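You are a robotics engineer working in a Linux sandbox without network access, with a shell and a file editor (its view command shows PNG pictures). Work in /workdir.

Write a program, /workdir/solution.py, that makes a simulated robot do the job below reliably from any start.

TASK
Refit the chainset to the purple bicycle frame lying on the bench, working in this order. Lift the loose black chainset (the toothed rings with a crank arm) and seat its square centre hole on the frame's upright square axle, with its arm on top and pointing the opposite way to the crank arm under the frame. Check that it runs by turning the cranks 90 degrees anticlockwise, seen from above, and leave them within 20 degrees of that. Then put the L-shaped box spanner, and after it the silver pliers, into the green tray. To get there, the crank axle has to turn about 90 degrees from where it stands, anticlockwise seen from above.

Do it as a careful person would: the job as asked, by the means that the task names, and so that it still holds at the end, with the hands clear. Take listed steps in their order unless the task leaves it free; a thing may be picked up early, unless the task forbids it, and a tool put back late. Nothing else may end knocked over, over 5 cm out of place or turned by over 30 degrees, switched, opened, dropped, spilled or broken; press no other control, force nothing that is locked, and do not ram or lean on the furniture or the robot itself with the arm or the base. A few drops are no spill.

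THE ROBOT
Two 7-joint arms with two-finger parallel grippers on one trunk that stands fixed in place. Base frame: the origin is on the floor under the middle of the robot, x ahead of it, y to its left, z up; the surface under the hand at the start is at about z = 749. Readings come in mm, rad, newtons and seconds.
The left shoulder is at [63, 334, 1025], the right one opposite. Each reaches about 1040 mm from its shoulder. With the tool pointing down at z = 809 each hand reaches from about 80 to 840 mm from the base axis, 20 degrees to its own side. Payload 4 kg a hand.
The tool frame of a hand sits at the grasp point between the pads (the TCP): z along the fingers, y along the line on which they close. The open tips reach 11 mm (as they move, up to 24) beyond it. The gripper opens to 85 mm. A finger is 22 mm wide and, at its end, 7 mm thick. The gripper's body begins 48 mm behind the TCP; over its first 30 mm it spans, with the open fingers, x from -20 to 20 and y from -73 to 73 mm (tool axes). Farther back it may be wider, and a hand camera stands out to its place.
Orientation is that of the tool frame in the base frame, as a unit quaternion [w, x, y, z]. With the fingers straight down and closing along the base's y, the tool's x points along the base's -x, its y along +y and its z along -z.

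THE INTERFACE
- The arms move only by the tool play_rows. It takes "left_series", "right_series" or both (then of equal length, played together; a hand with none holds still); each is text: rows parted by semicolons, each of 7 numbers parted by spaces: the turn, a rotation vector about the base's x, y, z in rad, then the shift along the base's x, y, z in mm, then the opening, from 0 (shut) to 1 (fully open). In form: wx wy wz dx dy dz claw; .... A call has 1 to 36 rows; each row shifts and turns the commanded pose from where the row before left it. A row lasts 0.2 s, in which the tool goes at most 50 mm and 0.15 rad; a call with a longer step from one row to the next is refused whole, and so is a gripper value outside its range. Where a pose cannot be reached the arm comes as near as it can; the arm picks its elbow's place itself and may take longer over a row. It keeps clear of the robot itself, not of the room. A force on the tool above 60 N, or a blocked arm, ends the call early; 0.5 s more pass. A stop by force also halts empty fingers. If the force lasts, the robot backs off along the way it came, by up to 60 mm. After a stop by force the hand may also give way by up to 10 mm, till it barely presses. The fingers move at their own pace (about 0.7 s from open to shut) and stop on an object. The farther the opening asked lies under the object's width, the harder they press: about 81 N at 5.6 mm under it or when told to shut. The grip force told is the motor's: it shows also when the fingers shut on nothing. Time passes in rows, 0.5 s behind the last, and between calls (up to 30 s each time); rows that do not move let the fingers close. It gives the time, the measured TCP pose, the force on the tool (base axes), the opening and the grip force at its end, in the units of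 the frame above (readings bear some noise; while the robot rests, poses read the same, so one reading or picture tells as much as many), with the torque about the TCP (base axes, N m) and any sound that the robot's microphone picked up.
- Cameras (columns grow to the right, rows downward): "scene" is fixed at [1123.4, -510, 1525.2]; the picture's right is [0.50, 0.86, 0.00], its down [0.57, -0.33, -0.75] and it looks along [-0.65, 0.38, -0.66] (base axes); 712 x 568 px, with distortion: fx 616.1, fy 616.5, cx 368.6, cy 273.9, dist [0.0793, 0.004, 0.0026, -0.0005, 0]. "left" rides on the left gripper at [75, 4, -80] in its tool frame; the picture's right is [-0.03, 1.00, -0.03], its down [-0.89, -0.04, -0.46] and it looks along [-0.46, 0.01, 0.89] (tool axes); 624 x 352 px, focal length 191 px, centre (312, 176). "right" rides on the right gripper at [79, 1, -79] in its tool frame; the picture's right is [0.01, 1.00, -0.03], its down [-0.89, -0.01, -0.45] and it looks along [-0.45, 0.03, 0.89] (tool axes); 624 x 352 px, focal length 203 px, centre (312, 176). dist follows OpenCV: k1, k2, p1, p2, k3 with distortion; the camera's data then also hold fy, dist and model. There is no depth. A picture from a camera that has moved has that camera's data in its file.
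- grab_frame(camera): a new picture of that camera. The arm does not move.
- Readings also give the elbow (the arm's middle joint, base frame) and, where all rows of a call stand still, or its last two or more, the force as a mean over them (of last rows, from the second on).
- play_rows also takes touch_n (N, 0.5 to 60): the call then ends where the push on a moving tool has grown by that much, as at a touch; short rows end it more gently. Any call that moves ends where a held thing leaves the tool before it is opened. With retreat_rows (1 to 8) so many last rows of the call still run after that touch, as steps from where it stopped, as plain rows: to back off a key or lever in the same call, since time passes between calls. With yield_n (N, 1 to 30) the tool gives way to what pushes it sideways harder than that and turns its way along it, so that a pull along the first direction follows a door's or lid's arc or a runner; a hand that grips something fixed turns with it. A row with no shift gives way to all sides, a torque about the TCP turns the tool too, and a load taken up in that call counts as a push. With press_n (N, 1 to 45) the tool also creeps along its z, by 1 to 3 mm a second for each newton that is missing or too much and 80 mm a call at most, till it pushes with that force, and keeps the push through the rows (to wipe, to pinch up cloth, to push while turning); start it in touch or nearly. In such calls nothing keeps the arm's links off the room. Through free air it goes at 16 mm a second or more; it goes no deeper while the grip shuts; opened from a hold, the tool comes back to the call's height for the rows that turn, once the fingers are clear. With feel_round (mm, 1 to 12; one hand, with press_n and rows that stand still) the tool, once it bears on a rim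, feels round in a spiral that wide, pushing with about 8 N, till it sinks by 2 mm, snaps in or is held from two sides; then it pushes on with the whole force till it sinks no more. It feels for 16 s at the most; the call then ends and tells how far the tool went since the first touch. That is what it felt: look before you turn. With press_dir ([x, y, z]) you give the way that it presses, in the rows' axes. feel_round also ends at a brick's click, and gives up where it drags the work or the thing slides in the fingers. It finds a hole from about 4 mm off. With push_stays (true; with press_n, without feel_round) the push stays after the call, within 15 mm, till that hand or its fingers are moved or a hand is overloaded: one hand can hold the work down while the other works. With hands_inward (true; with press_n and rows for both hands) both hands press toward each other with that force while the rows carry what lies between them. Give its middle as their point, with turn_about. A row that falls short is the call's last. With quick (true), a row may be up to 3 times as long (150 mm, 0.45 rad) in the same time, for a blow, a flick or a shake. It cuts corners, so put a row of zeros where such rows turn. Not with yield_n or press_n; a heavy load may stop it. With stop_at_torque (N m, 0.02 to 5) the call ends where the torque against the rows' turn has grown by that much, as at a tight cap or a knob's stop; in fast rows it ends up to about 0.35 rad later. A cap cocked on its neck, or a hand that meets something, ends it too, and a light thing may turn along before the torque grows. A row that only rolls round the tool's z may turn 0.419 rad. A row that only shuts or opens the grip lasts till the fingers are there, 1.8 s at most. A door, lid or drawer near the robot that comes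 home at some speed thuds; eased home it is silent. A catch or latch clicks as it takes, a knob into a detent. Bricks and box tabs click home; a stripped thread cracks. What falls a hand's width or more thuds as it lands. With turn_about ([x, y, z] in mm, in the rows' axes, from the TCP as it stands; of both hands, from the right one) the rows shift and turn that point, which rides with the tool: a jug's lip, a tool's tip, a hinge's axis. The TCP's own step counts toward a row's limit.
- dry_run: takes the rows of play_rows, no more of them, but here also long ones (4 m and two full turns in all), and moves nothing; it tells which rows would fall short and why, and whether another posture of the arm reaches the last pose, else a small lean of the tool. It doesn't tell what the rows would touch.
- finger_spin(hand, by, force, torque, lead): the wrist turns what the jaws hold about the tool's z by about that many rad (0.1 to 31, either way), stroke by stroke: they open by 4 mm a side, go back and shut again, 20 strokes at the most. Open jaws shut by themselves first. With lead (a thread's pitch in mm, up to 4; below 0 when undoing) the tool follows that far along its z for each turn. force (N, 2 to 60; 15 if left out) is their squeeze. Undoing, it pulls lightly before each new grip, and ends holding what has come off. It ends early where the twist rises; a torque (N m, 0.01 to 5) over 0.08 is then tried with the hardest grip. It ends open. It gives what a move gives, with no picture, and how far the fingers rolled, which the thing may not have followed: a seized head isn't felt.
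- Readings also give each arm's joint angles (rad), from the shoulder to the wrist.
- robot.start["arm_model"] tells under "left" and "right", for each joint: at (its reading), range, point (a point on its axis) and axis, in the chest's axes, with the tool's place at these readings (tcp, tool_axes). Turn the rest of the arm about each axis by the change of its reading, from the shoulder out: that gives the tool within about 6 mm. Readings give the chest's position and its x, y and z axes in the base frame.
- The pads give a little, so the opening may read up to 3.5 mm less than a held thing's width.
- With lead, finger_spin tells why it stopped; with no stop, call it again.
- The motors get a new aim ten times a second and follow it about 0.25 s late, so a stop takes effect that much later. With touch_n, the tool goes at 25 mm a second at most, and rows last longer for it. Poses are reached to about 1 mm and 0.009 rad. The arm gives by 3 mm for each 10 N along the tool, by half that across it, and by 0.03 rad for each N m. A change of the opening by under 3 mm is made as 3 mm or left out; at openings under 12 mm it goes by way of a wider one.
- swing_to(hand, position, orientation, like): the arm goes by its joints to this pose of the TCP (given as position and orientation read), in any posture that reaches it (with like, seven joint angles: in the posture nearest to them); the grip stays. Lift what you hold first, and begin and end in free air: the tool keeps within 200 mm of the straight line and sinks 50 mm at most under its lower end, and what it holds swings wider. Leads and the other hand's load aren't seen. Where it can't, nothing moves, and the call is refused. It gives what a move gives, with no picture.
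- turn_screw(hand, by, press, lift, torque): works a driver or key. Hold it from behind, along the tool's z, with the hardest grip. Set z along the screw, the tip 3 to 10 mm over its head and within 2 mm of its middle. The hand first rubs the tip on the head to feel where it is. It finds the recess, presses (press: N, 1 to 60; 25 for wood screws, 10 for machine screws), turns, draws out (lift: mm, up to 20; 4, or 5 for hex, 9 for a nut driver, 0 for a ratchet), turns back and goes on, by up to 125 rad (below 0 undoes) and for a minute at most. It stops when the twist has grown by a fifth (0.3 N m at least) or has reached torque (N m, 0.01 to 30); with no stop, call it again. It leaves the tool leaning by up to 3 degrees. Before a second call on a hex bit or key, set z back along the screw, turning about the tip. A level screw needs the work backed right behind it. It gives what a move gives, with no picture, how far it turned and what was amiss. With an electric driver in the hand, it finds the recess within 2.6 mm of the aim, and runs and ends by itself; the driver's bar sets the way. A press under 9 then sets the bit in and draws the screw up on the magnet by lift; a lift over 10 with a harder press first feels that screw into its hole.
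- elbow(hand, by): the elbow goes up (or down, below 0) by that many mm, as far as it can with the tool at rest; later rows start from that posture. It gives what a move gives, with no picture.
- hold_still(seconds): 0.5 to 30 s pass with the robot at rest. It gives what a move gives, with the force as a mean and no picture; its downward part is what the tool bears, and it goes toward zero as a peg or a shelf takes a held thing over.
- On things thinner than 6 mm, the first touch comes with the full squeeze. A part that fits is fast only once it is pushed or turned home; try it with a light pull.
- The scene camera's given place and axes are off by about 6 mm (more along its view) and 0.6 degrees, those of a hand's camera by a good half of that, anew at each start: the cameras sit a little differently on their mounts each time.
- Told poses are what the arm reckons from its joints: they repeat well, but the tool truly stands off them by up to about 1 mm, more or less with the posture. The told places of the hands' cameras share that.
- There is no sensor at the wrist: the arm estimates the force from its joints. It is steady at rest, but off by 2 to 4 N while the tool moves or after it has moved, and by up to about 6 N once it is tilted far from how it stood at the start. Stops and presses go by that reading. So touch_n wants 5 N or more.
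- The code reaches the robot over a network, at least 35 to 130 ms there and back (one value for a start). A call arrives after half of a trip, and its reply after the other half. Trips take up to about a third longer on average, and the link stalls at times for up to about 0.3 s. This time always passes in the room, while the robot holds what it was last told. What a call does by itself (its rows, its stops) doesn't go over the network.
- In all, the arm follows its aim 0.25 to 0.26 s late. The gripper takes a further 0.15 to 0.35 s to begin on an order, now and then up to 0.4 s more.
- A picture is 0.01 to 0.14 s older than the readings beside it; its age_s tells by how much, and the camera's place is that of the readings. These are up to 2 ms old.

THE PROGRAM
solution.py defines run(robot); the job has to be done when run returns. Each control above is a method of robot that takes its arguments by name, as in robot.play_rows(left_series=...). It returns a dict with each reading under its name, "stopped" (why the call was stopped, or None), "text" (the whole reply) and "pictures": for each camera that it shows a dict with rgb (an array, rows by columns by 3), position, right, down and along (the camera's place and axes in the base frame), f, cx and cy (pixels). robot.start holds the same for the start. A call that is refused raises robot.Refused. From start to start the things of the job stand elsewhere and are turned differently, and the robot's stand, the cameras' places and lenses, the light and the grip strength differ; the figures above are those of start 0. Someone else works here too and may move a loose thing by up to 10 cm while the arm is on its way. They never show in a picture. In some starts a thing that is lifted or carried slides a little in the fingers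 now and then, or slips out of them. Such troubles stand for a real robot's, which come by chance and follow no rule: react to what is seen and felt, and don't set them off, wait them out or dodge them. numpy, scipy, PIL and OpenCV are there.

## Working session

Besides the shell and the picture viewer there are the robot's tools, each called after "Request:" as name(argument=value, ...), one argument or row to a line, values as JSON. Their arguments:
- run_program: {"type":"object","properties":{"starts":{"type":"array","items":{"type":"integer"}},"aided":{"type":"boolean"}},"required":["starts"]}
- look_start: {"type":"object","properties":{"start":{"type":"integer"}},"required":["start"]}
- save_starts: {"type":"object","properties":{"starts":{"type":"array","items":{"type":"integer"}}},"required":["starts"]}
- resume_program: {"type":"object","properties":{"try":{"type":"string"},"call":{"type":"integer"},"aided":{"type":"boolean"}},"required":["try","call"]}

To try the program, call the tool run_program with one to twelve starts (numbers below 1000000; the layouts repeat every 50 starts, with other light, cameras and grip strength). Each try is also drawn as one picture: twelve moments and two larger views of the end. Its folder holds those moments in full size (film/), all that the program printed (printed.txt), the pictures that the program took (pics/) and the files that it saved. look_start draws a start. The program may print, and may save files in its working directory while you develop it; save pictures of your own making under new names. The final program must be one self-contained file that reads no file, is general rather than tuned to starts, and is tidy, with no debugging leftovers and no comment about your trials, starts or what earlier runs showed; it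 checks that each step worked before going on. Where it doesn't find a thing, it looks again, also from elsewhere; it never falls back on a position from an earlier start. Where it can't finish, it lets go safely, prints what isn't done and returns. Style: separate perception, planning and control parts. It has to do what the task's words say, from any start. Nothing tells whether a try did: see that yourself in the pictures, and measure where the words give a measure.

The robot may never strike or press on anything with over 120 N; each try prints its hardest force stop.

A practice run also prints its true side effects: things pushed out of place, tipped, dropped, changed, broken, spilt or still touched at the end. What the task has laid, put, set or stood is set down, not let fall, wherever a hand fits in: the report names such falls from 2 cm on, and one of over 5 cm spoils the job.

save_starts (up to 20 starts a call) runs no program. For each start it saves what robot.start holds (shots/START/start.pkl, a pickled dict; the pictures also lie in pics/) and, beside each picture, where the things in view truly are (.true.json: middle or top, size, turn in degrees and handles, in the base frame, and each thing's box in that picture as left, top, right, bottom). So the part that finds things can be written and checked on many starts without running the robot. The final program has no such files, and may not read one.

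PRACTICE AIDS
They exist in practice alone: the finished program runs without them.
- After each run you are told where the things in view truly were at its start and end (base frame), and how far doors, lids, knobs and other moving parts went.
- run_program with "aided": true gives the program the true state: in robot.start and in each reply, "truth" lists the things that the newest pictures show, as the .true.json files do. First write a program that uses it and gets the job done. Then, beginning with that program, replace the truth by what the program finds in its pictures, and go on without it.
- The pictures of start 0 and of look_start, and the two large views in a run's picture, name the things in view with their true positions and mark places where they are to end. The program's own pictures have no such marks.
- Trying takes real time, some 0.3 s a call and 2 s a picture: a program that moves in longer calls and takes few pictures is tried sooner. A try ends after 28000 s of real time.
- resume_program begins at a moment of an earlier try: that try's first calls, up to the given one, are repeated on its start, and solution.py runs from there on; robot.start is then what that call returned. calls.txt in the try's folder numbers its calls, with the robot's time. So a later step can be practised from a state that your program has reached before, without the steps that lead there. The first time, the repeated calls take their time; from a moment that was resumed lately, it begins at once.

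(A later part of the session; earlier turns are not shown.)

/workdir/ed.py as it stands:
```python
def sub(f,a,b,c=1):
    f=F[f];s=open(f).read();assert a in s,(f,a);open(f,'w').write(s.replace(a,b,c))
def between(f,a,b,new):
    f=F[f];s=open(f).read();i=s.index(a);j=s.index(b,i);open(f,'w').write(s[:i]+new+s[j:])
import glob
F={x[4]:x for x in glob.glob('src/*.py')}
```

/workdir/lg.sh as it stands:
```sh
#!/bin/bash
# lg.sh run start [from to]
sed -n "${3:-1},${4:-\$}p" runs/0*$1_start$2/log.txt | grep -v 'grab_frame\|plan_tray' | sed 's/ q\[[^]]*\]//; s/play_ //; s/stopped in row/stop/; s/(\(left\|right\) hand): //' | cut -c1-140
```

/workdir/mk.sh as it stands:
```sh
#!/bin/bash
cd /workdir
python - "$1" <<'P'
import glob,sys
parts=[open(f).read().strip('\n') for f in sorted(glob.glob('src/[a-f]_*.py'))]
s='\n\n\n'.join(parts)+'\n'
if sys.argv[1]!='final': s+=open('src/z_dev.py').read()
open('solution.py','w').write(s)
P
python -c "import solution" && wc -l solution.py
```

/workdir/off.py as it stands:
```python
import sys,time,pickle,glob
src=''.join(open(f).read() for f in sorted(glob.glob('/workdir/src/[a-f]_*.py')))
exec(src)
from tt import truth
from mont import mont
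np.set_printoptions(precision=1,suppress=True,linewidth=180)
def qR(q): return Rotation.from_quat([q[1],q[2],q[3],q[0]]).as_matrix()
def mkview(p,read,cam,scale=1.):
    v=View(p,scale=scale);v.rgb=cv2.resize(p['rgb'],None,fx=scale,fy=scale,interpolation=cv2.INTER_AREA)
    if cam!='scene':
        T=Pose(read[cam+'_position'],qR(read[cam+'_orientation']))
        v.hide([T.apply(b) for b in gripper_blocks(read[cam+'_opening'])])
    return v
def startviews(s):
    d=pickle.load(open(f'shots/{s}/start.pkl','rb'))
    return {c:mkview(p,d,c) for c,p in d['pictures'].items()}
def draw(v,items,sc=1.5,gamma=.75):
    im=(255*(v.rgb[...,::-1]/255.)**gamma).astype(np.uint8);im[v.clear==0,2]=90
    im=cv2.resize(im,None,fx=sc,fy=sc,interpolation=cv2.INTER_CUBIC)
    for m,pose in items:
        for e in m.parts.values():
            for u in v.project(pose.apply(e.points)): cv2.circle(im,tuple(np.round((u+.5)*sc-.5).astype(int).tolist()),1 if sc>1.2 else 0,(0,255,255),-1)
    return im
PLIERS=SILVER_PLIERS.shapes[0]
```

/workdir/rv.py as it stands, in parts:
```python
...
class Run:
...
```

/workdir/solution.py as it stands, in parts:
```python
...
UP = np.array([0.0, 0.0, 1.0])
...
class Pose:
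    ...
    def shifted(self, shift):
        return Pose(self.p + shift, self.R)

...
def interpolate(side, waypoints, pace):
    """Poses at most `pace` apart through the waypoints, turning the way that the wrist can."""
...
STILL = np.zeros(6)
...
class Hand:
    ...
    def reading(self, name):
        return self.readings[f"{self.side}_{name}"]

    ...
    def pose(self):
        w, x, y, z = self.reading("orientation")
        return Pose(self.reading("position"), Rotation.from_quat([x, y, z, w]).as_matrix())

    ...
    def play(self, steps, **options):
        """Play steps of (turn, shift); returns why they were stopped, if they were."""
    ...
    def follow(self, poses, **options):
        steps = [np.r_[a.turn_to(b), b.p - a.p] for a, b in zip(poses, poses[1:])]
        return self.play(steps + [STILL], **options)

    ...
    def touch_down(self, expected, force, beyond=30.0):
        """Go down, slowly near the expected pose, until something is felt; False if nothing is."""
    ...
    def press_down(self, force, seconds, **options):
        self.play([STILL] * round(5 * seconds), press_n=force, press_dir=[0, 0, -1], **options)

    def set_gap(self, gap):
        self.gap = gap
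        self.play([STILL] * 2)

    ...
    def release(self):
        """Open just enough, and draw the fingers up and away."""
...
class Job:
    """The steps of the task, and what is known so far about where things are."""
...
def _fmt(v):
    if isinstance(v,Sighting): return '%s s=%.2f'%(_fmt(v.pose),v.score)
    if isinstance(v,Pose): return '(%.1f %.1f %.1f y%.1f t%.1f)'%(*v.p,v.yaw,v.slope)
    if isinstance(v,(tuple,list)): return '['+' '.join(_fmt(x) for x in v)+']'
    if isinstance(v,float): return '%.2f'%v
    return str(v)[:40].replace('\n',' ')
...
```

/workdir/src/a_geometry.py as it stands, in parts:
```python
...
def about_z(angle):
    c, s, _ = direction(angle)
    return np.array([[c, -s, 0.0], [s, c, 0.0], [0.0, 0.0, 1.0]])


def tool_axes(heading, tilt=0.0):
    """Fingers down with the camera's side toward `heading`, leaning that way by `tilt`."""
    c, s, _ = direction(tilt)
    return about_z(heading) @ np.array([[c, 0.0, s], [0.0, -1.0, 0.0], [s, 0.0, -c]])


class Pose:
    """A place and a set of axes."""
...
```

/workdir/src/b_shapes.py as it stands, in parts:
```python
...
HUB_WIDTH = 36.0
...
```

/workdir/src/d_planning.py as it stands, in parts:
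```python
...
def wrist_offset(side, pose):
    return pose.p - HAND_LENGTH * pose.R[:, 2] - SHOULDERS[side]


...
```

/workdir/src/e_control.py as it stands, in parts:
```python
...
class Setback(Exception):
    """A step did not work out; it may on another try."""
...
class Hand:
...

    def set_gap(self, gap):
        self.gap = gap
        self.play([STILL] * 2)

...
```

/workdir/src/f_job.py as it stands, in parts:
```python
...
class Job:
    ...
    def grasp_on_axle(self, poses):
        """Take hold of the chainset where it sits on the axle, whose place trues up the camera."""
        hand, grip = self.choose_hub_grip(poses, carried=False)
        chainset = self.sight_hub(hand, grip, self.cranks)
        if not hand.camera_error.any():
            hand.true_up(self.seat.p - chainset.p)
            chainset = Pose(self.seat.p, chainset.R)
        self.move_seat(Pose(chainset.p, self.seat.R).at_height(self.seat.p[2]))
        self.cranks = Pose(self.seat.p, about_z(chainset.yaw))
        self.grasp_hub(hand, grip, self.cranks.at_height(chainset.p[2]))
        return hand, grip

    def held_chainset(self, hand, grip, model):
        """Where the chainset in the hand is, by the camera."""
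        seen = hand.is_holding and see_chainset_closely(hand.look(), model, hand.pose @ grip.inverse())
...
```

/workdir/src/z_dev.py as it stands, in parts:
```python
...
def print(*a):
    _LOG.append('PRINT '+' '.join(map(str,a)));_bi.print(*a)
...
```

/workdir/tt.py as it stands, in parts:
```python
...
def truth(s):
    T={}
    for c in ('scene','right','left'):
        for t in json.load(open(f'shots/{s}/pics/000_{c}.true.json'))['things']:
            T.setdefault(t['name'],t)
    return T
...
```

```bash
cd /workdir && cat > t4.py <<'E'
from rv import *
for n,s in [(18,27),(26,138),(26,109),(18,38),(26,101)]:
    r=Run(n,s);print(n,s,[(k,name,d.get('heard')) for k,name,a,d in r.rec if isinstance(d,dict) and (d.get('heard') or 'snap' in d.get('text',''))])
r=Run(26,109);print(r.rec[42][3]['text']);print(r.rec[41][3]['text']);r=Run(26,138);print(r.rec[37][3]['text'])
E
python3 t4.py; ./lg.sh 18 27 | sed -n 40,70p | cut -c1-150; cat runs/026_start138/printed.txt; cat runs/026_start138/calls.txt | sed -n 34,46p | cut -c1-200
```

```text
18 27 []
26 138 []
26 109 [(42, 'play_rows', 'snap')]
18 38 [(34, 'play_rows', 'snap')]
26 101 [(34, 'play_rows', 'snap')]
time_s: 84.2
left_position: [500.0, 560.0, 1150.0]
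left_orientation: [-0.002, 1.0, -0.001, -0.001]
left_contact_force: [1.1, 0.9, 0.7]
left_mean force: [1.05, 0.97, 0.73]
left_torque: [-0.22, 0.27, -0.03]
left_opening: 85.2
left_grasp_force: 0.1
left_joint angles: [-0.44, 0.461, 0.084, 0.925, -0.035, 1.758, 0.51]
left_elbow: [227.0, 415.1, 1401.9]
right_position: [644.5, 27.5, 954.9]
right_orientation: [-0.156, 0.845, 0.364, 0.36]
right_contact_force: [0.3, -1.1, 0.5]
right_mean force: [-0.22, -2.17, -0.92]
right_torque: [-0.19, -0.12, -0.05]
right_opening: 51.2
right_grasp_force: 0.1
right_joint angles: [0.176, 0.63, -0.379, 1.677, -0.59, 0.136, 0.97]
right_elbow: [303.1, -292.8, 1365.9]
right joints allow a turn about the tool's z of: [4.538, -3.665]
chest position: [0.0, 0.0, 1024.7]
chest axes: [[1.0, 0.0, 0.0], [0.0, 1.0, 0.0], [0.0, 0.0, 1.0]]
heard: snap
taken
time_s: 76.4
left_position: [498.7, 559.5, 1150.7]
left_orientation: [0.0, 1.0, 0.001, 0.001]
left_contact_force: [0.3, -0.1, -0.2]
left_mean force: [0.31, -0.13, -0.26]
left_torque: [0.11, 0.01, 0.07]
left_opening: 85.2
left_grasp_force: 0.1
left_joint angles: [-0.475, 0.461, 0.021, 0.925, -0.01, 1.756, 0.49]
left_elbow: [224.2, 419.9, 1402.0]
right_position: [657.9, 79.8, 960.4]
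right_orientation: [-0.193, 0.803, 0.438, 0.355]
right_contact_force: [-11.8, -9.4, 36.5]
right_mean force: [-9.32, -7.5, 28.5]
right_torque: [-0.02, 0.59, 0.11]
right_opening: 35.6
right_grasp_force: 51.8
right_joint angles: [0.134, 0.752, -0.513, 1.489, -0.353, 0.265, 0.911]
right_elbow: [344.1, -297.7, 1334.2]
right joints allow a turn about the tool's z of: [4.712, -3.316]
chest position: [-1.1, -0.3, 1024.8]
chest axes: [[1.0, 0.0, 0.0011], [0.0, 1.0, 0.0004], [-0.0011, -0.0004, 1.0]]
39 t77 r n2  (686.4 118.4 950.4 y57.1 t46.5) op51.2 F[1.0, 3.0, 0.9]  
40 t79 r n5  (686.2 118.8 1040.8 y57.3 t46.0) op51.2 F[0.7, 2.0, -1.0]  
41 t80 r n2  (686.2 118.7 1040.8 y57.3 t46.0) op85.3 F[0.8, 1.8, -0.8]  
PRINT Done: seating the chainset
    plan_hub_grip -> [left (3.5 -0.0 17.9 y180.0 t34.0)]  0.0s
42 t85 r n20  (500.4 -559.8 1149.8 y-0.1 t0.0) op85.3 F[0.9, 0.1, -1.1]  
43 t90 l n21  (692.4 127.5 992.8 y-93.9 t34.0) op85.3 F[-0.1, -0.5, 0.4]  
    see_chainset_closely -> (688.7 124.3 926.2 y86.4 t0.3) s=0.95  0.1s
45 t91 l n2  (691.4 128.9 980.4 y-93.9 t34.0) op85.3 F[-1.4, 0.6, 2.7]  
46 t93 l n2  (691.3 129.3 979.7 y-93.4 t34.0) op53.3 F[-0.1, -0.5, 3.6]  
47 t96 l n27 {'touch_n': 6} (692.0 128.6 945.9 y-93.9 t34.0) op53.3 F[-0.9, -0.4, 1.9] stop 16 the force on t 
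48 t97 l n1  (691.8 128.7 948.3 y-93.9 t34.1) op53.3 F[-0.7, 0.2, 1.0]  
49 t99 l n2  (690.4 129.0 948.5 y-93.9 t34.0) op35.6 F[-3.7, 0.6, -0.2]  
50 t104 l n25  (685.1 124.3 948.3 y-1.9 t33.6) op35.6 F[-9.4, 1.0, 4.6]  
51 t106 l n2  (685.1 124.3 948.3 y-1.7 t33.6) op52.5 F[-0.5, -1.4, 2.5]  
52 t108 l n4  (689.0 123.4 1037.9 y-1.8 t34.1) op52.5 F[-1.6, -1.9, 1.0]  
53 t108 l n2  (685.5 124.0 1038.2 y-1.7 t33.5) op52.5 F[-1.3, -2.7, 1.3]  
54 t110 l n2  (685.5 124.0 1038.1 y-1.7 t33.5) op85.3 F[-1.3, -2.7, 1.1]  
    see_chainset_closely -> (688.8 125.1 930.8 y178.4 t0.3) s=0.84  0.1s
NOTE turned 91.84 [-2.6 -0.1 -0.3]
PRINT Done: turning the cranks
56 t114 l n15  (499.1 560.9 1149.6 y-0.2 t0.3) op85.3 F[-0.9, -0.4, 1.9]  
    see_tray -> (465.0 490.6 741.1 y99.8 t0.0) s=0.85  0.2s
    see_tool -> (351.0 -182.5 741.1 y-93.1 t0.0) s=0.85  0.9s
59 t122 l n26  (350.0 -182.7 826.4 y-92.8 t0.0) op85.3 F[-0.9, -0.4, 1.1]  
    see_tool_closely -> (347.6 -176.9 741.1 y-92.6 t0.0) s=0.85  0.2s
61 t123 l n2  (347.9 -176.7 812.0 y-92.8 t0.0) op85.3 F[-1.4, -0.4, 0.4]  
62 t125 l n2  (348.0 -176.8 812.2 y-92.8 t0.0) op40.8 F[-1.6, -0.4, 0.3]  
63 t128 l n30 {'touch_n': 6} (348.8 -176.7 764.3 y-92.4 t0.0) op40.8 F[-0.6, -0.4, 3.0] stop 16 the force on t 
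64 t129 l n1  (347.7 -177.0 767.4 y-92.3 t0.0) op40.8 F[-1.5, 0.2, 1.4]  
65 t131 l n2  (347.8 -176.9 767.3 y-92.3 t0.0) op19.2 F[-0.8, 0.1, 0.2]  
Done: getting the arms ready
Done: seating the chainset
Done: turning the cranks
Done: putting the box spanner into the tray
Done: putting the pliers into the tray
34 68.1 s grab_frame
35 69.4 s play_rows
36 72.8 s play_rows
37 76.4 s play_rows
38 79.1 s play_rows
39 82.7 s play_rows
40 85.3 s play_rows
41 85.5 s grab_frame
42 88.0 s play_rows
43 89.4 s play_rows
44 91.0 s play_rows
45 95.5 s play_rows
46 100.5 s play_rows
```

```bash
cd /workdir && ./mk.sh && cat >> solution.py <<'E'

def _diag(robot):
    job=Job(robot);h=job.hands['right'];h.gap=0
    def tr(tag):
        r=robot.grab_frame(camera='right');T={t['name']:t for t in r['truth']}
        print(tag,h.sounds,h.pose.p,h.reading('contact_force'),{k:v for k,v in T['chainset'].items() if k not in('box','name')},{k:T['crank axle'][k] for k in('now','pivot')} if 'crank axle' in T else '')
    tr('start');p0=h.pose
    print(h.follow(interpolate('right',[h.pose,h.pose.shifted(12*UP)],1.5),touch_n=22));tr('pulled')
    h.touch_down(p0,8,beyond=6);tr('down')
    h.press_down(44,3);tr('pressed');h.press_down(6,2)
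    h.set_gap(52);tr('open');robot.hold_still(seconds=2);tr('still')
_run=_diag
E
```

```text
1629 solution.py
```

Request:
resume_program(
  try="026_start138",
  call=40,
  aided=true,
)

```text
start 138: the program ran to its end; ended at 103 s after 12 calls; force stops 0; side effects: the hand isn't clear of crank axle; picture: runs/027_start138/film.png
truly, at the start (base frame, mm): crank axle middle [664.0, 48.0, 821.0], turned to 4.5 degrees (shut 0.0, open 360.0); box spanner middle [314.0, -218.0, 766.0], turned -97.0 degrees; tool tray middle [501.0, 243.0, 773.0], turned -52.0 degrees; pliers middle [532.0, -420.0, 758.0], turned 43.0 degrees; chainset middle [603.0, -149.0, 827.0], turned -101.0 degrees; duct tape middle [595.0, -224.0, 777.0], turned -99.0 degrees; crank bolt middle [460.0, 2.0, 765.0], turned -87.0 degrees; pliers handle middle [524.0, -417.0, 759.0], turned to -0.0 degrees (shut -6.0, open 32.0); swing arm middle [681.0, 329.0, 856.0], turned to -0.0 degrees (shut 0.0, open 4.0)
truly, at the end (base frame, mm): crank axle middle [664.0, 48.0, 821.0], turned to 5.0 degrees (shut 0.0, open 360.0); box spanner middle [314.0, -218.0, 766.0], turned -97.0 degrees; tool tray middle [501.0, 243.0, 773.0], turned -52.0 degrees; pliers middle [532.0, -420.0, 758.0], turned 43.0 degrees; chainset middle [661.0, 128.0, 936.0], turned -87.0 degrees; swing arm middle [681.0, 329.0, 856.0], turned to -0.0 degrees (shut 0.0, open 4.0); derailleur cage middle [479.0, 590.0, 879.0], turned to -0.0 degrees (shut 0.0, open 70.0); wire offcut middle [770.0, -73.0, 755.0], turned -112.0 degrees; crank bolt middle [460.0, 2.0, 765.0], turned -87.0 degrees; ninth length of chain middle [863.0, 137.0, 758.0], turned to -0.0 degrees (shut -100.0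, open 100.0); bicycle frame middle [921.0, 76.0, 865.0], turned -92.0 degrees; rear cable middle [933.0, 193.0, 886.0]; tenth length of chain middle [887.0, 113.0, 758.0], turned to -0.0 degrees (shut -100.0, open 100.0); front cable middle [925.0, 236.0, 885.0]; broken spoke middle [851.0, -74.0, 755.0], turned -99.0 degrees; seventh length of chain middle [865.0, 237.0, 758.0], turned to 0.0 degrees (shut -100.0, open 100.0)
truly, parts that move: crank axle turns from 0 (shut) to 360 (open) degrees: 4.5 at the start, 4.5 to 5.1 on the way, 5 at the end; pliers handle turns from -6 (shut) to 32 (open) degrees: -0 at the start, -0 to -0 on the way, -0 at the end; swing arm turns from 0 (shut) to 4 (open) degrees: -0 at the start, -0 to -0 on the way, -0 at the end; pedal platform turns from 0 (shut) to 360 (open) degrees: 0 at the start, 0 to 0 on the way, 0 at the end; spare pedal platform turns from 0 (shut) to 360 (open) degrees: 0 at the start, 0 to 0 on the way, 0 at the end; derailleur cage turns from 0 (shut) to 70 (open) degrees: -0 at the start, -0 to -0 on the way, -0 at the end; eleventh length of chain turns from -100 (shut) to 100 (open) degrees: 0 at the start, 0 to 0 on the way, 0 at the end; spanner jaw slides from 0 (shut) to 43 (open) mm: 9.7 at the start, 9.7 to 9.7 on the way, 9.7 at the end
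start  [658.7  80.5 961.3] [2.9, 2.6, -4.0] {'centre': [661.0, 128.0, 939.0], 'size': [287.0, 196.0, 51.0], 'yaw': -87.0, 'tilt': 0, 'foot_top_z': [912.0, 965.0], 'handles': [[668.0, 213.0, 954.0]]} {'now': 5.1, 'pivot': [663.0, 88.0, 869.0]}
None
pulled  [658.7  80.2 972.3] [2.5, 0.6, -6.4] {'centre': [661.0, 128.0, 950.0], 'size': [287.0, 196.0, 51.0], 'yaw': -87.0, 'tilt': 1, 'foot_top_z': [922.0, 977.0], 'handles': [[669.0, 213.0, 964.0]]} {'now': 5.1, 'pivot': [663.0, 88.0, 869.0]}
down  [658.3  80.6 961.2] [2.2, 0.9, -3.8] {'centre': [661.0, 128.0, 939.0], 'size': [287.0, 196.0, 51.0], 'yaw': -87.0, 'tilt': 0, 'foot_top_z': [913.0, 965.0], 'handles': [[668.0, 213.0, 954.0]]} {'now': 5.0, 'pivot': [663.0, 88.0, 869.0]}
pressed  [658.   80.2 960.1] [-10.6, -9.1, 35.4] {'centre': [661.0, 128.0, 938.0], 'size': [287.0, 196.0, 51.0], 'yaw': -87.0, 'tilt': 0, 'foot_top_z': [913.0, 964.0], 'handles': [[668.0, 213.0, 954.0]]} {'now': 5.0, 'pivot': [663.0, 88.0, 869.0]}
open  [658.5  80.6 961.6] [2.5, 1.0, 2.8] {'centre': [661.0, 128.0, 936.0], 'size': [287.0, 196.0, 51.0], 'yaw': -87.0, 'tilt': 0, 'foot_top_z': [911.0, 962.0], 'handles': [[668.0, 213.0, 952.0]]} {'now': 5.0, 'pivot': [663.0, 88.0, 869.0]}
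still  [658.5  80.6 961.6] [2.5, 1.0, 2.8] {'centre': [661.0, 128.0, 936.0], 'size': [287.0, 196.0, 51.0], 'yaw': -87.0, 'tilt': 0, 'foot_top_z': [911.0, 962.0], 'handles': [[668.0, 213.0, 952.0]]} {'now': 5.0, 'pivot': [663.0, 88.0, 869.0]}
```

```bash
cd /workdir && ls runs/026_start138/film | head -5; cat > t5.py <<'E'
from rv import *
for d in sorted(glob.glob('runs/0*_start*')):
    try: rec=pickle.load(open(d+'/rec.pkl','rb'))
    except Exception: continue
    i=next((i for i,x in enumerate(rec) if x[2].get('press_n')==44),None)
    if i is None or i<5: continue
    side='left' if 'left_series' in rec[i][2] else 'right'
    z0=rec[i-1][3][side+'_position'][2]
    out=[]
    for k,name,a,r in rec[i:i+6]:
        if name=='play_rows' and r[side+'_position'][2]<z0+10: out.append('%5.1f%s'%(r[side+'_position'][2]-z0,'*' if r.get('heard') else ' '))
    r=rec[i][3]
    T=[{t['name']:t for t in x[3].get('truth',[])} for x in rec[i:] if isinstance(x[3],dict)]
    T=[round(t['chainset']['centre'][2]-t['crank axle']['pivot'][2]) for t in T if 'chainset' in t and 'crank axle' in t][:4]
    P=Pose(r[side+'_position'],qR(r[side+'_orientation']))
    print(d[5:].ljust(13),side[0],'t%.0f'%P.slope,'grip %.0f'%r[side+'_grasp_force'],np.array(rec[i-1][3][side+'_contact_force']),np.array(r[side+'_contact_force']),' '.join(out),T)
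E
python3 t5.py
```

```text
00_0s.png
01_17s.png
02_35s.png
03_50s.png
04_66s.png
010_start1    l t47 grip 79 [-0.2  0.7 -6.1] [-11.2   3.7  35.5]  -1.8*  -1.5   -1.6   -2.1  []
011_start1    l t47 grip 80 [-0.8 -0.1 -4.5] [-9.7  3.4 35.6]  -1.7*  -1.3   -1.6   -1.7  []
011_start3    r t60 grip 48 [ 0.2 -0.5 -5.2] [-11.2  -8.9  35.5]  -2.2*  -1.6   -2.7  []
013_start0    r t48 grip 79 [ 1.6 -1.5 -5.3] [-12.8 -12.4  35.3]  -1.5*  -1.3   -2.6  []
013_start2    r t51 grip 44 [-0.7  2.8 -1.9] [-13.1  -5.9  35.2]  -1.6*  -1.2   -1.2  []
013_start29   l t46 grip 82 [-1.  -3.  -4.8] [-10.3   0.1  35. ]  -1.7*  -1.4   -2.4  []
013_start37   l t48 grip 49 [ 0.3 -0.8 -1.4] [-9.9  0.8 36.3]  -1.7*  -1.2   -1.9  []
013_start4    r t48 grip 94 [ 2.7  0.2 -3.5] [-10.1  -8.6  36.1]  -1.0   -0.4   -1.9*  -1.7   -2.5  []
013_start5    l t46 grip 68 [ 0.4 -0.4 -3.2] [-11.5   3.3  35. ]  -1.6*  -1.1   -1.4  []
015_start10   r t35 grip 96 [-1.8 -1.8 -4.6] [-9.3 -9.1 35. ]  -1.5*  -1.3   -1.3  []
015_start11   r t48 grip 64 [-1.7 -2.4 -2.8] [-14.8 -15.2  35.5]  -1.9*  -1.3   -3.0  []
015_start12   r t49 grip 34 [-1.7 -1.3 -7.1] [-16.4 -11.8  35.7]  -2.3*  -1.8   -1.6  []
015_start13   r t35 grip 47 [-1.1 -1.  -4.6] [-14.  -10.2  36.6]  -1.7   -1.0   -2.6*  -2.3   -2.5  []
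015_start14   r t48 grip 54 [-0.9 -0.5 -5.9] [-2.8 -0.6 -3.7]  -1.8*  -1.9   -3.0  []
015_start15   l t49 grip 44 [ 4.2 -0.5 -4.7] [-5.4  3.7 35.3]  -1.8*  -1.4   -1.3  []
015_start6    l t48 grip 64 [ 4.7  1.5 -3.9] [-5.8  4.8 35.2]  -1.8*  -1.3   -1.0  []
015_start7    l t43 grip 57 [ 2.9 -1.5 -5.7] [-9.8  2.8 34.8]  -3.3   -2.7   -3.5   -3.0   -2.9* []
015_start8    l t47 grip 74 [ 2.  -0.7 -2.3] [-6.5  0.9 35.4]  -1.9*  -1.4   -2.3  []
015_start9    r t38 grip 56 [ 0.6 -2.6 -5.9] [-10.5 -12.5  36. ]  -1.8*  -1.4   -1.3  []
016_start16   r t48 grip 56 [ 1.1 -0.1 -6. ] [-2.2 -2.2 -3.9]  -0.4   -0.4   -1.9*  -2.0   -2.8  []
016_start17   l t48 grip 66 [ 0.6 -2.1 -1.4] [-7.   2.4 34.6]  -1.5*  -1.4   -2.2  []
016_start18   r t48 grip 32 [ 0.2 -2.2 -5.7] [-2.  -3.5 -2.8]  -0.7   -0.6   -1.1   -0.9   -2.0* []
016_start19   l t34 grip 75 [-3.6  1.  -1. ] [-8.5  2.8 44.1]  -0.2*   0.4    1.3  []
016_start20   r t50 grip 59 [ 3.6 -1.8 -4.5] [-10.7 -12.   35.5]  -1.4*  -1.0   -2.4  []
016_start21   r t49 grip 41 [ 4.4 -0.1 -2.7] [ 0.7 -1.5  1.4]  -2.3*  -2.3   -2.2  []
016_start22   l t48 grip 40 [ 0.2  0.3 -3.8] [-11.3   5.   35.7]  -1.8*  -1.3   -1.2  []
016_start23   r t36 grip 43 [-2.2 -2.1 -5.6] [-14.4 -10.4  35.5]  -0.6   -0.1   -0.7   -0.1   -0.2  []
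016_start24   r t48 grip 48 [-0.2  2.1 -2.5] [-3.1  0.7 -1.7]  -0.7   -0.6   -1.1   -1.0   -2.0* []
016_start25   l t48 grip 47 [-5.1 -1.  -7.7] [-17.1   4.9  35.8]  -2.9*  -2.2   -2.0  []
016_start61   l t44 grip 45 [-1.6 -0.8 -4. ] [-15.4   3.   36. ]  -1.8   -1.1   -2.3   -1.3   -1.0* []
016_start65   l t44 grip 46 [ 0.2  0.7 -4.6] [-13.3   6.2  35.4]  -2.0*  -1.5   -1.5  []
018_start26   r t50 grip 61 [ 2.5  0.4 -4.4] [ 0.6 -0.3 -3.9]  -1.6*  -1.5   -1.3  []
018_start27   r t48 grip 72 [ 0.5  2.7 -3.7] [-12.8  -8.7  35.9]  -0.5    0.2   -0.4    0.4    0.4  []
018_start28   r t43 grip 86 [-2.2 -1.  -6.3] [-17.9 -12.9  35.6]  -1.5   -1.0   -1.1   -1.1   -1.0* []
018_start30   r t48 grip 93 [ 2.2  2.2 -1. ] [-9.4 -7.3 35.7]  -1.9*  -1.5   -2.4  []
018_start31   r t40 grip 79 [-0.1  2.5 -2.8] [-16.3  -8.7  35.8]  -1.8*  -1.5   -1.6  []
018_start32   r t47 grip 75 [  2.4   1.8 -11.6] [-3.6 -0.6 -6. ]  -4.4*  -4.4   -5.5  []
018_start33   r t43 grip 74 [-1.5 -3.1 -4.2] [-17.1 -14.1  35.1]  -2.2*  -1.7   -3.9  []
018_start34   r t51 grip 84 [-2.4 -0.1 -7.7] [-17.8 -14.4  35.2]  -7.0*  -6.5   -6.4  []
018_start36   l t48 grip 59 [-2.9  0.8 -6.1] [-4.5  0.7 -4. ]  -1.1   -1.1   -2.0   -1.1   -0.9* []
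018_start38   r t40 grip 93 [ 2.   2.1 -2.2] [-11.5  -8.3  35.9]  -1.9*  -1.6   -2.8  []
018_start39   r t40 grip 88 [-0.8 -0.6 -8.1] [-2.8 -1.3 -4.1]  -2.2   -2.3   -2.7   -2.1   -1.9* []
022_start35   l t45 grip 34 [-1.8 -1.9 -5.9] [-10.4   0.4  35.2]  -1.8*  -1.3   -1.3  []
023_start50   r t48 grip 40 [ 1.6  1.  -4.5] [-13.7 -10.9  35.2]  -1.6*  -1.3   -1.4  [68, 68, 68, 68]
023_start51   l t43 grip 40 [-2.4 -0.3 -5.3] [-13.8   1.8  35.5]  -2.3*  -1.9   -1.5  [69, 69, 69, 69]
023_start53   r t47 grip 90 [ 2.6 -1.7 -4.8] [-0.1 -1.3 -2.2]  -5.1   -5.0   -5.3   -5.2   -6.4* [70, 70, 70, 70]
023_start56   l t40 grip 62 [ 1.8 -2.8 -2. ] [-5.9 -0.1 36.1]  -0.8   -0.1   -0.7   -0.1   -0.2* [69, 70, 69, 70]
023_start59   r t35 grip 43 [ 1.4 -1.3 -5. ] [-10.   -8.8  36.1]  -1.3*  -1.1   -1.0  [69, 69, 69, 69]
023_start63   r t35 grip 40 [ 0.5 -2.  -4.4] [-10.8 -12.1  35.4]  -1.5*  -1.0   -0.9  [69, 68, 68, 68]
023_start66   r t55 grip 31 [-1.9  2.5 -0.3] [-11.7  -4.2  35.2]  -5.1   -4.0   -5.0   -4.0   -4.0* [69, 69, 69, 70]
023_start72   l t48 grip 47 [-2.3 -0.1 -4.4] [-12.5   2.9  34.8]  -2.1*  -1.4   -1.7  [68, 69, 69, 69]
024_start50   r t52 grip 40 [ 0.6  1.3 -3.2] [-12.5  -7.9  35.5]  -2.0*  -1.7   -1.6  [68, 68, 68, 68]
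024_start52   r t48 grip 68 [-0.1 -0.5 -4.7] [-14.4 -10.   35.9]  -0.9   -0.2   -0.8   -0.4   -1.2* [70, 70, 70, 70]
024_start54   r t48 grip 53 [-1.3 -2.6 -6.2] [-4.2 -4.2 -4. ]  -0.6   -0.6   -1.0   -1.0   -2.3* [70, 70, 70, 70]
024_start59   r t38 grip 43 [ 2.4 -0.7 -6.1] [-7.4 -8.1 36.3]  -1.8*  -1.5   -2.4  [69, 69, 69, 69]
024_start63   r t35 grip 40 [-0.1 -2.5 -5.2] [-10.3 -10.   35.7]  -0.8    0.0   -1.4*  -1.2   -1.2  [70, 69, 69, 68]
024_start66   r t53 grip 30 [-0.6  1.6 -0.8] [-12.8 -10.2  35.7]  -3.8   -3.0   -3.9   -4.1*  -4.0  [69, 69, 69, 68]
024_start72   l t48 grip 48 [-1.3 -4.1 -3.5] [-12.4   0.4  36.6]  -1.8*  -1.3   -1.2  [68, 69, 69, 69]
024_start73   r t66 grip 37 [-0.1 -3.  -2.8] [-11.7 -10.4  34.6]  -3.7*  -2.8   -2.8  [69, 68, 68, 68]
025_start50   r t56 grip 40 [-1.1 -1.1 -6. ] [-13.8 -10.9  35.9]  -1.8*  -1.4   -1.4  [68, 68, 68, 68]
025_start63   r t47 grip 40 [ 3.5 -2.  -2.3] [-4.6 -8.9 34.9]  -1.5*  -1.1   -1.0  [69, 68, 68, 68]
025_start72   l t48 grip 48 [ 0.  -2.9 -3.6] [-12.4   1.7  35. ]  -1.8*  -1.3   -1.3  [68, 69, 69, 69]
025_start73   r t50 grip 39 [ 0.4 -2.5 -6.1] [ -9.4 -10.6  35.5]  -1.2   -0.4   -2.2*  -1.7   -1.6  [70, 69, 69, 68]
026_start101  l t47 grip 84 [ 3.  -0.6 -3.4] [-9.2  1.2 35.1]  -1.8*  -1.5   -1.4  []
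026_start103  r t48 grip 35 [ 1.4 -0.9 -5.3] [-1.1 -1.6 -2.4]  -1.9*  -1.9   -3.2  []
026_start109  r t48 grip 60 [-0.7 -2.6 -4.3] [-12.1 -12.1  34.8]  -0.9   -0.1   -0.8    0.1    0.1* []
026_start110  r t47 grip 59 [ 2.2  0.3 -4.6] [-10.6 -11.2  35.3]  -7.5*  -7.2   -7.1  []
026_start111  l t48 grip 33 [ 3.8 -2.5 -7.4] [-10.5   2.7  35.4]  -2.8*  -2.4   -3.7  []
026_start113  r t47 grip 78 [-0.3  3.4 -3.6] [-14.   -5.8  36.9]  -1.6*  -1.2   -1.2  []
026_start115  r t48 grip 31 [-2.8  1.2 -8.7] [-15.9 -12.   35.5]  -1.9*  -1.4   -2.7  []
026_start119  l t47 grip 40 [ 0.5 -3.7 -3.9] [-9.4  2.4 35.7]  -1.8*  -1.3   -1.5  []
026_start128  r t48 grip 73 [ 3.8  1.4 -4.1] [-10.4  -7.9  36. ]  -1.9*  -1.6   -1.6  []
026_start135  l t48 grip 57 [ 5.7 -2.9 -4.4] [-4.2 -2.1 36.4]  -6.8*  -6.4   -7.5  []
026_start138  r t48 grip 52 [ 2.   2.2 -1.8] [-11.8  -9.4  36.5]  -0.8   -0.1   -0.7    0.1   -0.4  []
026_start139  r t48 grip 68 [-3.9 -0.1 -5.6] [-15.2  -6.9  35.2]  -1.9*  -1.5   -1.4  []Traceback (most recent call last):
  File "/workdir/t5.py", line 8, in <module>
    z0=rec[i-1][3][side+'_position'][2]
       ~~~~~~~~~~~^^^^^^^^^^^^^^^^^^
KeyError: 'right_position'
```

```bash
cd /workdir && ./lg.sh 16 18 | sed -n 42,52p | cut -c1-170; python3 - <<'E'
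from rv import *
r=Run(16,18)
for x in r.rec[34:38]: print([l for l in x[3]['text'].split('\n') if l.startswith('right_mean') or ':' not in l or l.startswith('time') or 'press' in l])
E
./mk.sh && cat > diag.py <<'E'

def _diag(robot):
    job=Job(robot);h=job.hands[_SIDE];h.gap=0
    def tr(tag):
        r=robot.grab_frame(camera=_SIDE);T={t['name']:t for t in r['truth']};c=T['chainset']
        print(tag,h.sounds,_fmt(h.pose),h.reading('contact_force'),h.reading('torque'),c['centre'],c['yaw'],c['tilt'],c['foot_top_z'],T['crank axle']['now'] if 'crank axle' in T else '')
    def pull(tag='pulled'):
        p0=h.pose;s=h.follow(interpolate(_SIDE,[h.pose,h.pose.shifted(12*UP)],1.5),touch_n=22);tr(tag+str(s)[:12]);return p0
    _body(robot,h,tr,pull)
_run=_diag
E
cat diag.py >> solution.py; cat >> solution.py <<'E'
_SIDE='right'
def _body(robot,h,tr,pull):
    tr('start');h.set_gap(52);tr('open');h.set_gap(0);tr('shut');p0=pull()
    h.touch_down(p0,8,beyond=6);tr('down')
    print(h.follow(interpolate(_SIDE,[h.pose,h.pose.shifted(-20*UP)],0.6),touch_n=52));tr('pushed')
    h.press_down(6,2);tr('relaxed')
    pull()
E
```

```text
41 t81 r n2  (730.0 73.6 1043.4 y57.1 t49.6) op85.1 F[1.4, -0.9, 1.7]  
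PRINT Done: seating the chainset
    plan_hub_grip -> [left (3.5 0.3 17.9 y-175.0 t34.0)]  0.0s
42 t85 r n19  (500.5 -559.6 1149.8 y0.2 t0.2) op85.1 F[0.7, 0.1, 0.2]  
43 t90 l n21  (733.1 86.3 998.4 y-88.7 t33.8) op85.1 F[2.6, -2.0, -1.6]  
    see_chainset_closely -> (733.5 81.6 943.7 y85.8 t0.2) s=0.93  0.1s
45 t91 l n2  (733.5 83.8 984.2 y-89.1 t34.2) op85.1 F[1.0, -2.0, 0.6]  
46 t93 l n2  (733.5 83.8 984.3 y-89.1 t34.2) op53.3 F[1.1, -2.0, 0.7]  
47 t97 l n27 {'touch_n': 6} (733.8 84.6 951.9 y-89.2 t34.2) op53.3 F[2.3, -0.8, 0.6] stop 16 the force on t 
48 t97 l n1  (733.6 84.7 954.1 y-89.1 t34.2) op53.3 F[2.3, -0.9, -0.7]  
49 t100 l n2  (734.7 84.7 954.1 y-89.1 t34.3) op35.9 F[5.1, -2.6, 1.4]  
['time_s: 65.5', 'right_mean force: [-11.5, -10.34, 26.1]']
['time_s: 68.1', 'right_mean force: [-2.27, -3.65, -2.49]']
['time_s: 72.2', 'right_mean force: [-12.54, -11.37, 27.52]']
['time_s: 74.8', 'right_mean force: [-2.8, -2.8, -1.82]']
1629 solution.py
```

Request:
resume_program(
  try="026_start138",
  call=40,
  aided=true,
)

```text
start 138: the program ran to its end; ended at 108 s after 15 calls; force stops 0; side effects: chainset is still touched; picture: runs/028_start138/film.png
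truly, at the start (base frame, mm): crank axle middle [664.0, 48.0, 821.0], turned to 4.5 degrees (shut 0.0, open 360.0); box spanner middle [314.0, -218.0, 766.0], turned -97.0 degrees; tool tray middle [501.0, 243.0, 773.0], turned -52.0 degrees; pliers middle [532.0, -420.0, 758.0], turned 43.0 degrees; chainset middle [603.0, -149.0, 827.0], turned -101.0 degrees; duct tape middle [595.0, -224.0, 777.0], turned -99.0 degrees; crank bolt middle [460.0, 2.0, 765.0], turned -87.0 degrees; pliers handle middle [524.0, -417.0, 759.0], turned to -0.0 degrees (shut -6.0, open 32.0); swing arm middle [681.0, 329.0, 856.0], turned to -0.0 degrees (shut 0.0, open 4.0)
truly, at the end (base frame, mm): crank axle middle [664.0, 48.0, 821.0], turned to 5.0 degrees (shut 0.0, open 360.0); box spanner middle [314.0, -218.0, 766.0], turned -97.0 degrees; tool tray middle [501.0, 243.0, 773.0], turned -52.0 degrees; pliers middle [532.0, -420.0, 758.0], turned 43.0 degrees; chainset middle [661.0, 128.0, 937.0], turned -87.0 degrees; swing arm middle [681.0, 329.0, 857.0], turned to -0.0 degrees (shut 0.0, open 4.0); derailleur cage middle [480.0, 591.0, 879.0], turned to -0.0 degrees (shut 0.0, open 70.0); wire offcut middle [770.0, -73.0, 755.0], turned -112.0 degrees; crank bolt middle [460.0, 2.0, 765.0], turned -87.0 degrees; ninth length of chain middle [863.0, 137.0, 758.0], turned to -0.0 degrees (shut -100.0, open 100.0); bicycle frame middle [921.0, 76.0, 865.0], turned -92.0 degrees; rear cable middle [933.0, 193.0, 886.0]; tenth length of chain middle [887.0, 113.0, 758.0], turned to -0.0 degrees (shut -100.0, open 100.0); front cable middle [925.0, 236.0, 885.0]; broken spoke middle [851.0, -74.0, 755.0], turned -99.0 degrees; eleventh length of chain middle [912.0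, 138.0, 758.0], turned to 0.0 degrees (shut -100.0, open 100.0)
truly, parts that move: crank axle turns from 0 (shut) to 360 (open) degrees: 4.5 at the start, 4.5 to 5.1 on the way, 5 at the end; pliers handle turns from -6 (shut) to 32 (open) degrees: -0 at the start, -0 to -0 on the way, -0 at the end; swing arm turns from 0 (shut) to 4 (open) degrees: -0 at the start, -0 to -0 on the way, -0 at the end; derailleur cage turns from 0 (shut) to 70 (open) degrees: -0 at the start, -0 to -0 on the way, -0 at the end; ninth length of chain turns from -100 (shut) to 100 (open) degrees: -0 at the start, -0 to -0 on the way, -0 at the end; eighth length of chain turns from -100 (shut) to 100 (open) degrees: 0 at the start, 0 to 0 on the way, 0 at the end; eleventh length of chain turns from -100 (shut) to 100 (open) degrees: 0 at the start, 0 to 0 on the way, 0 at the end; tenth length of chain turns from -100 (shut) to 100 (open) degrees: -0 at the start, -0 to -0 on the way, -0 at the end
start  (658.7 80.5 961.3 y57.1 t45.9) [2.9, 2.6, -4.0] [-0.17, 0.16, 0.22] [661.0, 128.0, 939.0] -87.0 0 [912.0, 965.0] 5.1
open  (658.2 80.4 960.7 y57.1 t45.8) [4.1, 1.0, 3.1] [-0.11, 0.54, 0.38] [661.0, 128.0, 936.0] -87.0 0 [911.0, 962.0] 5.1
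shut  (658.4 80.1 960.6 y57.1 t45.8) [4.6, 0.5, 2.8] [-0.06, 0.44, 0.33] [661.0, 128.0, 936.0] -87.0 0 [911.0, 962.0] 5.1
pulledNone  (658.6 80.7 961.3 y57.0 t45.4) [6.4, 0.7, -18.6] [-0.25, 0.1, 0.23] [661.0, 128.0, 937.0] -87.0 0 [911.0, 963.0] 5.1
down  (658.5 80.6 961.1 y57.0 t45.5) [6.5, 1.3, -9.7] [-0.16, 0.71, 0.36] [661.0, 128.0, 937.0] -87.0 0 [911.0, 962.0] 5.0
None
pushed  (658.0 80.0 960.4 y57.1 t46.6) [-0.9, -3.8, 19.3] [-0.11, 0.81, 0.33] [661.0, 128.0, 936.0] -87.0 0 [910.0, 962.0] 5.1
relaxed  (658.1 80.1 960.4 y57.1 t46.5) [3.1, -0.4, 5.8] [-0.03, 0.44, 0.17] [661.0, 128.0, 936.0] -87.0 0 [910.0, 962.0] 5.0
pulledNone  (658.3 80.5 961.0 y57.1 t46.3) [5.6, 0.9, -14.2] [-0.12, 0.18, 0.18] [661.0, 128.0, 937.0] -87.0 0 [911.0, 963.0] 5.0
```

```bash
cd /workdir && ./lg.sh 18 27 | sed -n 30,40p | cut -c1-120; ./mk.sh; cat diag.py >> solution.py; cat >> solution.py <<'E'
_SIDE='right'
def _body(robot,h,tr,pull):
    def tug(tag):
        h.play([np.r_[0,0,0,1.5*UP]]*4+[STILL]*2);tr(tag);h.play([np.r_[0,0,0,-1.5*UP]]*4+[STILL]*2);tr('back')
    tr('start');tug('tug1');h.set_gap(52);tr('open');h.set_gap(0);tr('shut');tug('tug2');h.release();tr('released')
E
```

```text
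30 t59 r n2  (686.9 118.3 987.3 y56.9 t46.2) op35.6 F[-0.2, 2.1, -8.7]  
    see_chainset_closely -> (691.7 125.1 971.0 y86.6 t0.0) s=0.78  0.1s
32 t60 r n2  (686.6 118.4 983.5 y56.9 t46.2) op35.6 F[-0.1, 1.6, -8.0]  
33 t63 r n16 {'touch_n': 8} (686.4 118.1 950.0 y57.0 t46.1) op35.6 F[0.5, 2.7, -3.7] stop 14 the force on  
34 t67 r n15 {'press_n': 44} (686.3 118.2 949.5 y57.4 t47.9) op35.6 F[-12.8, -8.7, 35.9]  
35 t69 r n10 {'press_n': 6} (686.0 118.4 950.2 y57.0 t46.4) op35.6 F[2.5, 1.6, -3.4]  
36 t73 r n15 {'press_n': 44} (686.4 118.0 949.6 y57.3 t47.8) op35.6 F[-10.8, -8.9, 35.2]  
37 t75 r n10 {'press_n': 6} (686.5 118.4 950.4 y57.0 t46.3) op35.6 F[3.3, 1.6, -3.9]  
    see_chainset_closely -> (691.3 125.1 934.3 y85.9 t0.2) s=0.91  0.1s
NOTE seated  [-0.1 -0.2  3.2]
39 t77 r n2  (686.4 118.4 950.4 y57.1 t46.5) op51.2 F[1.0, 3.0, 0.9]  
1629 solution.py
```

Request:
resume_program(
  try="018_start27",
  call=37,
  aided=true,
)

```text
start 27: the program ran to its end; ended at 92 s after 17 calls; force stops 0; side effects: none; picture: runs/029_start27/film.png
truly, at the start (base frame, mm): crank axle middle [691.0, 84.0, 809.0], turned to 0.0 degrees (shut 0.0, open 360.0); box spanner middle [366.0, -190.0, 755.0], turned -92.0 degrees; tool tray middle [464.0, 486.0, 762.0], turned -80.0 degrees; pliers middle [505.0, -448.0, 747.0], turned -102.0 degrees; chainset middle [615.0, -140.0, 816.0], turned -99.0 degrees; crank bolt middle [492.0, 56.0, 754.0], turned -94.0 degrees; duct tape middle [608.0, -200.0, 766.0], turned -97.0 degrees; swing arm middle [691.0, 366.0, 845.0], turned to -0.0 degrees (shut 0.0, open 4.0)
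truly, at the end (base frame, mm): crank axle middle [691.0, 84.0, 809.0], turned to 0.8 degrees (shut 0.0, open 360.0); box spanner middle [366.0, -190.0, 755.0], turned -92.0 degrees; tool tray middle [464.0, 486.0, 762.0], turned -80.0 degrees; pliers middle [505.0, -448.0, 747.0], turned -102.0 degrees; chainset middle [688.0, 165.0, 925.0], turned -88.0 degrees; derailleur cage middle [472.0, 613.0, 868.0], turned to -0.0 degrees (shut 0.0, open 70.0); swing arm middle [691.0, 366.0, 845.0], turned to -0.0 degrees (shut 0.0, open 4.0); rear cable middle [952.0, 248.0, 874.0]; bicycle frame middle [949.0, 131.0, 854.0], turned -88.0 degrees; crank bolt middle [492.0, 56.0, 754.0], turned -94.0 degrees; front cable middle [941.0, 290.0, 874.0]; wire offcut middle [813.0, -40.0, 744.0], turned -94.0 degrees; ninth length of chain middle [888.0, 203.0, 746.0], turned to -0.0 degrees (shut -100.0, open 100.0); washer middle [876.0, 5.0, 743.0], turned -139.0 degrees; tenth length of chain middle [913.0, 181.0, 746.0], turned to -0.0 degrees (shut -100.0, open 100.0); eighth length of chain middle [884.0, 252.0, 746.0], turned to 0.0 degrees (shut -100.0, open 100.0)
truly, parts that move: crank axle turns from 0 (shut) to 360 (open) degrees: 0 at the start, 0 to 0.9 on the way, 0.8 at the end; swing arm turns from 0 (shut) to 4 (open) degrees: -0 at the start, -0 to -0 on the way, -0 at the end; pedal platform turns from 0 (shut) to 360 (open) degrees: 0 at the start, 0 to 0 on the way, 0 at the end; pliers handle turns from -6 (shut) to 32 (open) degrees: -0 at the start, -0 to -0 on the way, -0 at the end; spare pedal platform turns from 0 (shut) to 360 (open) degrees: 0 at the start, 0 to 0 on the way, 0 at the end; derailleur cage turns from 0 (shut) to 70 (open) degrees: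 -0 at the start, -0 to -0 on the way, -0 at the end; ninth length of chain turns from -100 (shut) to 100 (open) degrees: -0 at the start, -0 to -0 on the way, -0 at the end; tenth length of chain turns from -100 (shut) to 100 (open) degrees: -0 at the start, -0 to -0 on the way, -0 at the end
start  (686.5 118.4 950.2 y57.0 t46.3) [3.3, 1.6, -3.9] [-0.29, -0.07, -0.01] [688.0, 165.0, 927.0] -88.0 0 [901.0, 954.0] 0.8
tug1  (686.7 118.5 950.5 y56.9 t46.0) [5.0, 3.2, -8.9] [-0.35, 0.01, -0.01] [688.0, 165.0, 928.0] -88.0 1 [900.0, 955.0] 0.7
back  (686.5 118.4 950.2 y56.9 t46.3) [3.3, 1.2, -4.0] [-0.18, 0.05, -0.02] [688.0, 165.0, 927.0] -88.0 0 [901.0, 954.0] 0.7
open  (686.5 118.4 950.3 y56.9 t46.3) [0.3, 3.1, 1.6] [-0.72, -0.05, -0.16] [688.0, 165.0, 925.0] -88.0 0 [899.0, 950.0] 0.8
shut  (686.5 118.4 950.0 y56.9 t46.3) [0.5, 2.8, 1.7] [-0.69, -0.02, -0.14] [688.0, 165.0, 925.0] -88.0 0 [899.0, 950.0] 0.8
tug2  (686.5 118.4 950.1 y57.1 t46.1) [-0.8, 1.3, -10.9] [-0.62, -0.19, -0.16] [688.0, 165.0, 925.0] -88.0 0 [899.0, 950.0] 0.8
back  (686.5 118.4 950.1 y57.1 t46.1) [-2.2, 0.0, 0.2] [-0.77, 0.02, -0.12] [688.0, 165.0, 925.0] -88.0 0 [899.0, 950.0] 0.8
released  (685.9 118.2 1039.8 y57.1 t46.1) [-0.2, 0.6, -0.9] [-0.05, -0.29, -0.04] [688.0, 165.0, 925.0] -88.0 0 [899.0, 950.0] 0.8
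```

```bash
cd /workdir && python3 - <<'E'
from ed import *
sub('e','''    def set_gap(self, gap):
''','''    def resists_pull(self):
        """Whether what is between the fingers stays down under a light pull."""
        self.set_gap(0)
        start, pull = self.pose, np.array([np.r_[0, 0, 0, 1.5 * UP]] * 7 + [STILL] * 2)
        self.play(pull)
        risen = self.pose.p[2] - start.p[2]
        self.play(-pull)
        return risen < 3

    def set_gap(self, gap):
''')
sub('f','''        self.cranks = Pose(self.seat.p, about_z(chainset.yaw))
        hand.release()
''','''        self.cranks = Pose(self.seat.p, about_z(chainset.yaw))
        hand.set_gap(HUB_WIDTH + 16)
        if "snap" not in hand.sounds and not hand.resists_pull():
            raise Setback("the chainset is still loose on the axle")
        hand.release()
''')
E
./mk.sh; cat > t6.py <<'E'
from rv import *
for s in range(40):
    T=truth(s);out=[]
    for n in ('box spanner','pliers'):
        if n not in T: out.append(n+' ?');continue
        c=np.array(T[n]['centre']);p=Pose([c[0],c[1],775],tool_axes(0))
        l=720-np.linalg.norm(wrist_offset('left',p.shifted(90*UP)));r=np.linalg.norm(wrist_offset('right',p))-275
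        out.append('%s %s L%4.0f R%4.0f %s'%(n,c[:2],l,r,'<<<' if max(l,r)<40 else '   '))
    print(s,*out)
E
python3 t6.py
```

```text
1641 solution.py
0 box spanner [ 355. -220.] L  78 R  46     pliers [ 551. -436.] L-202 R 231    
1 box spanner [ 379. -151.] L 124 R  96     pliers [ 395. -386.] L -85 R  70    
2 box spanner [ 368. -252.] L  45 R  48     pliers [ 458. -446.] L-165 R 144    
3 box spanner [ 408. -226.] L  47 R  93     pliers [ 595. -471.] L-255 R 282    
4 box spanner [ 383. -244.] L  44 R  65     pliers [ 490. -522.] L-246 R 200    
5 box spanner [ 400. -188.] L  82 R  98     pliers [ 625. -337.] L-167 R 293    
6 box spanner [ 366. -180.] L 107 R  71     pliers [ 502. -356.] L-110 R 172    
7 box spanner [ 390. -194.] L  83 R  87     pliers [543. -80.] L  69 R 272    
8 box spanner [ 344. -162.] L 132 R  60     pliers [ 571. -370.] L-160 R 241    
9 box spanner [ 286. -252.] L  78 R -29     pliers [ 341. -563.] L-228 R  95    
10 box spanner [ 310. -251.] L  70 R  -6     pliers [ 500. -500.] L-231 R 200    
11 box spanner [ 342. -201.] L 100 R  41     pliers [ 540. -343.] L-120 R 209    
12 box spanner [ 347. -255.] L  51 R  28     pliers [ 528. -457.] L-208 R 214    
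13 box spanner [ 299. -288.] L  41 R -25     pliers [ 439. -524.] L-226 R 155    
14 box spanner [ 388. -215.] L  66 R  78     pliers [ 464. -480.] L-198 R 160    
15 box spanner [ 329. -203.] L 104 R  28     pliers [ 520. -313.] L -85 R 189    
16 box spanner [ 340. -194.] L 107 R  42     pliers [ 412. -502.] L-196 R 121    
17 box spanner [ 408. -170.] L  93 R 113     pliers [ 674. -310.] L-179 R 342    
18 box spanner [ 389. -229.] L  54 R  74     pliers [ 578. -489.] L-261 R 270    
19 box spanner [ 369. -139.] L 139 R  93     pliers [ 424. -338.] L -55 R  94    
20 box spanner [ 360. -251.] L  49 R  41     pliers [ 469. -542.] L-255 R 190    
21 box spanner [ 383. -224.] L  61 R  70     pliers [ 549. -397.] L-169 R 222    
22 box spanner [ 407. -187.] L  80 R 105     pliers [ 568. -433.] L-209 R 247    
23 box spanner [ 295. -288.] L  42 R -29     pliers [ 353. -468.] L-143 R  54    
24 box spanner [ 382. -232.] L  55 R  67     pliers [ 396. -520.] L-206 R 116    
25 box spanner [ 403. -192.] L  78 R 100     pliers [ 642. -396.] L-222 R 314    
26 box spanner [ 365. -237.] L  59 R  49     pliers [ 451. -516.] L-224 R 162    
27 box spanner [ 366. -190.] L  98 R  67     pliers [ 505. -448.] L-189 R 189    
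28 box spanner [ 344. -246.] L  61 R  27     pliers [ 537. -521.] L-267 R 242    
29 box spanner [ 419. -207.] L  57 R 109     pliers [ 444. -447.] L-160 R 131    
30 box spanner [ 329. -185.] L 120 R  36     pliers [ 505. -308.] L -72 R 175    
31 box spanner [ 345. -281.] L  29 R  20 <<< pliers [ 357. -583.] L-252 R 120    
32 box spanner [ 407. -244.] L  33 R  87     pliers [ 531. -504.] L-249 R 231    
33 box spanner [ 332. -252.] L  60 R  14     pliers [ 450. -233.] L  19 R 131    
34 box spanner [ 340. -194.] L 107 R  42     pliers [ 453. -389.] L-113 R 127    
35 box spanner [ 345. -150.] L 142 R  67     pliers [ 436. -433.] L-144 R 119    
36 box spanner [ 382. -201.] L  81 R  77     pliers [ 366. -446.] L-128 R  58    
37 box spanner [ 408. -211.] L  59 R  98     pliers [ 456. -401.] L-125 R 132    
38 box spanner [ 315. -217.] L  98 R  10     pliers [ 532. -420.] L-179 R 209    
39 box spanner [ 344. -290.] L  22 R  18 <<< pliers [ 456. -609.] L-310 R 213    
```

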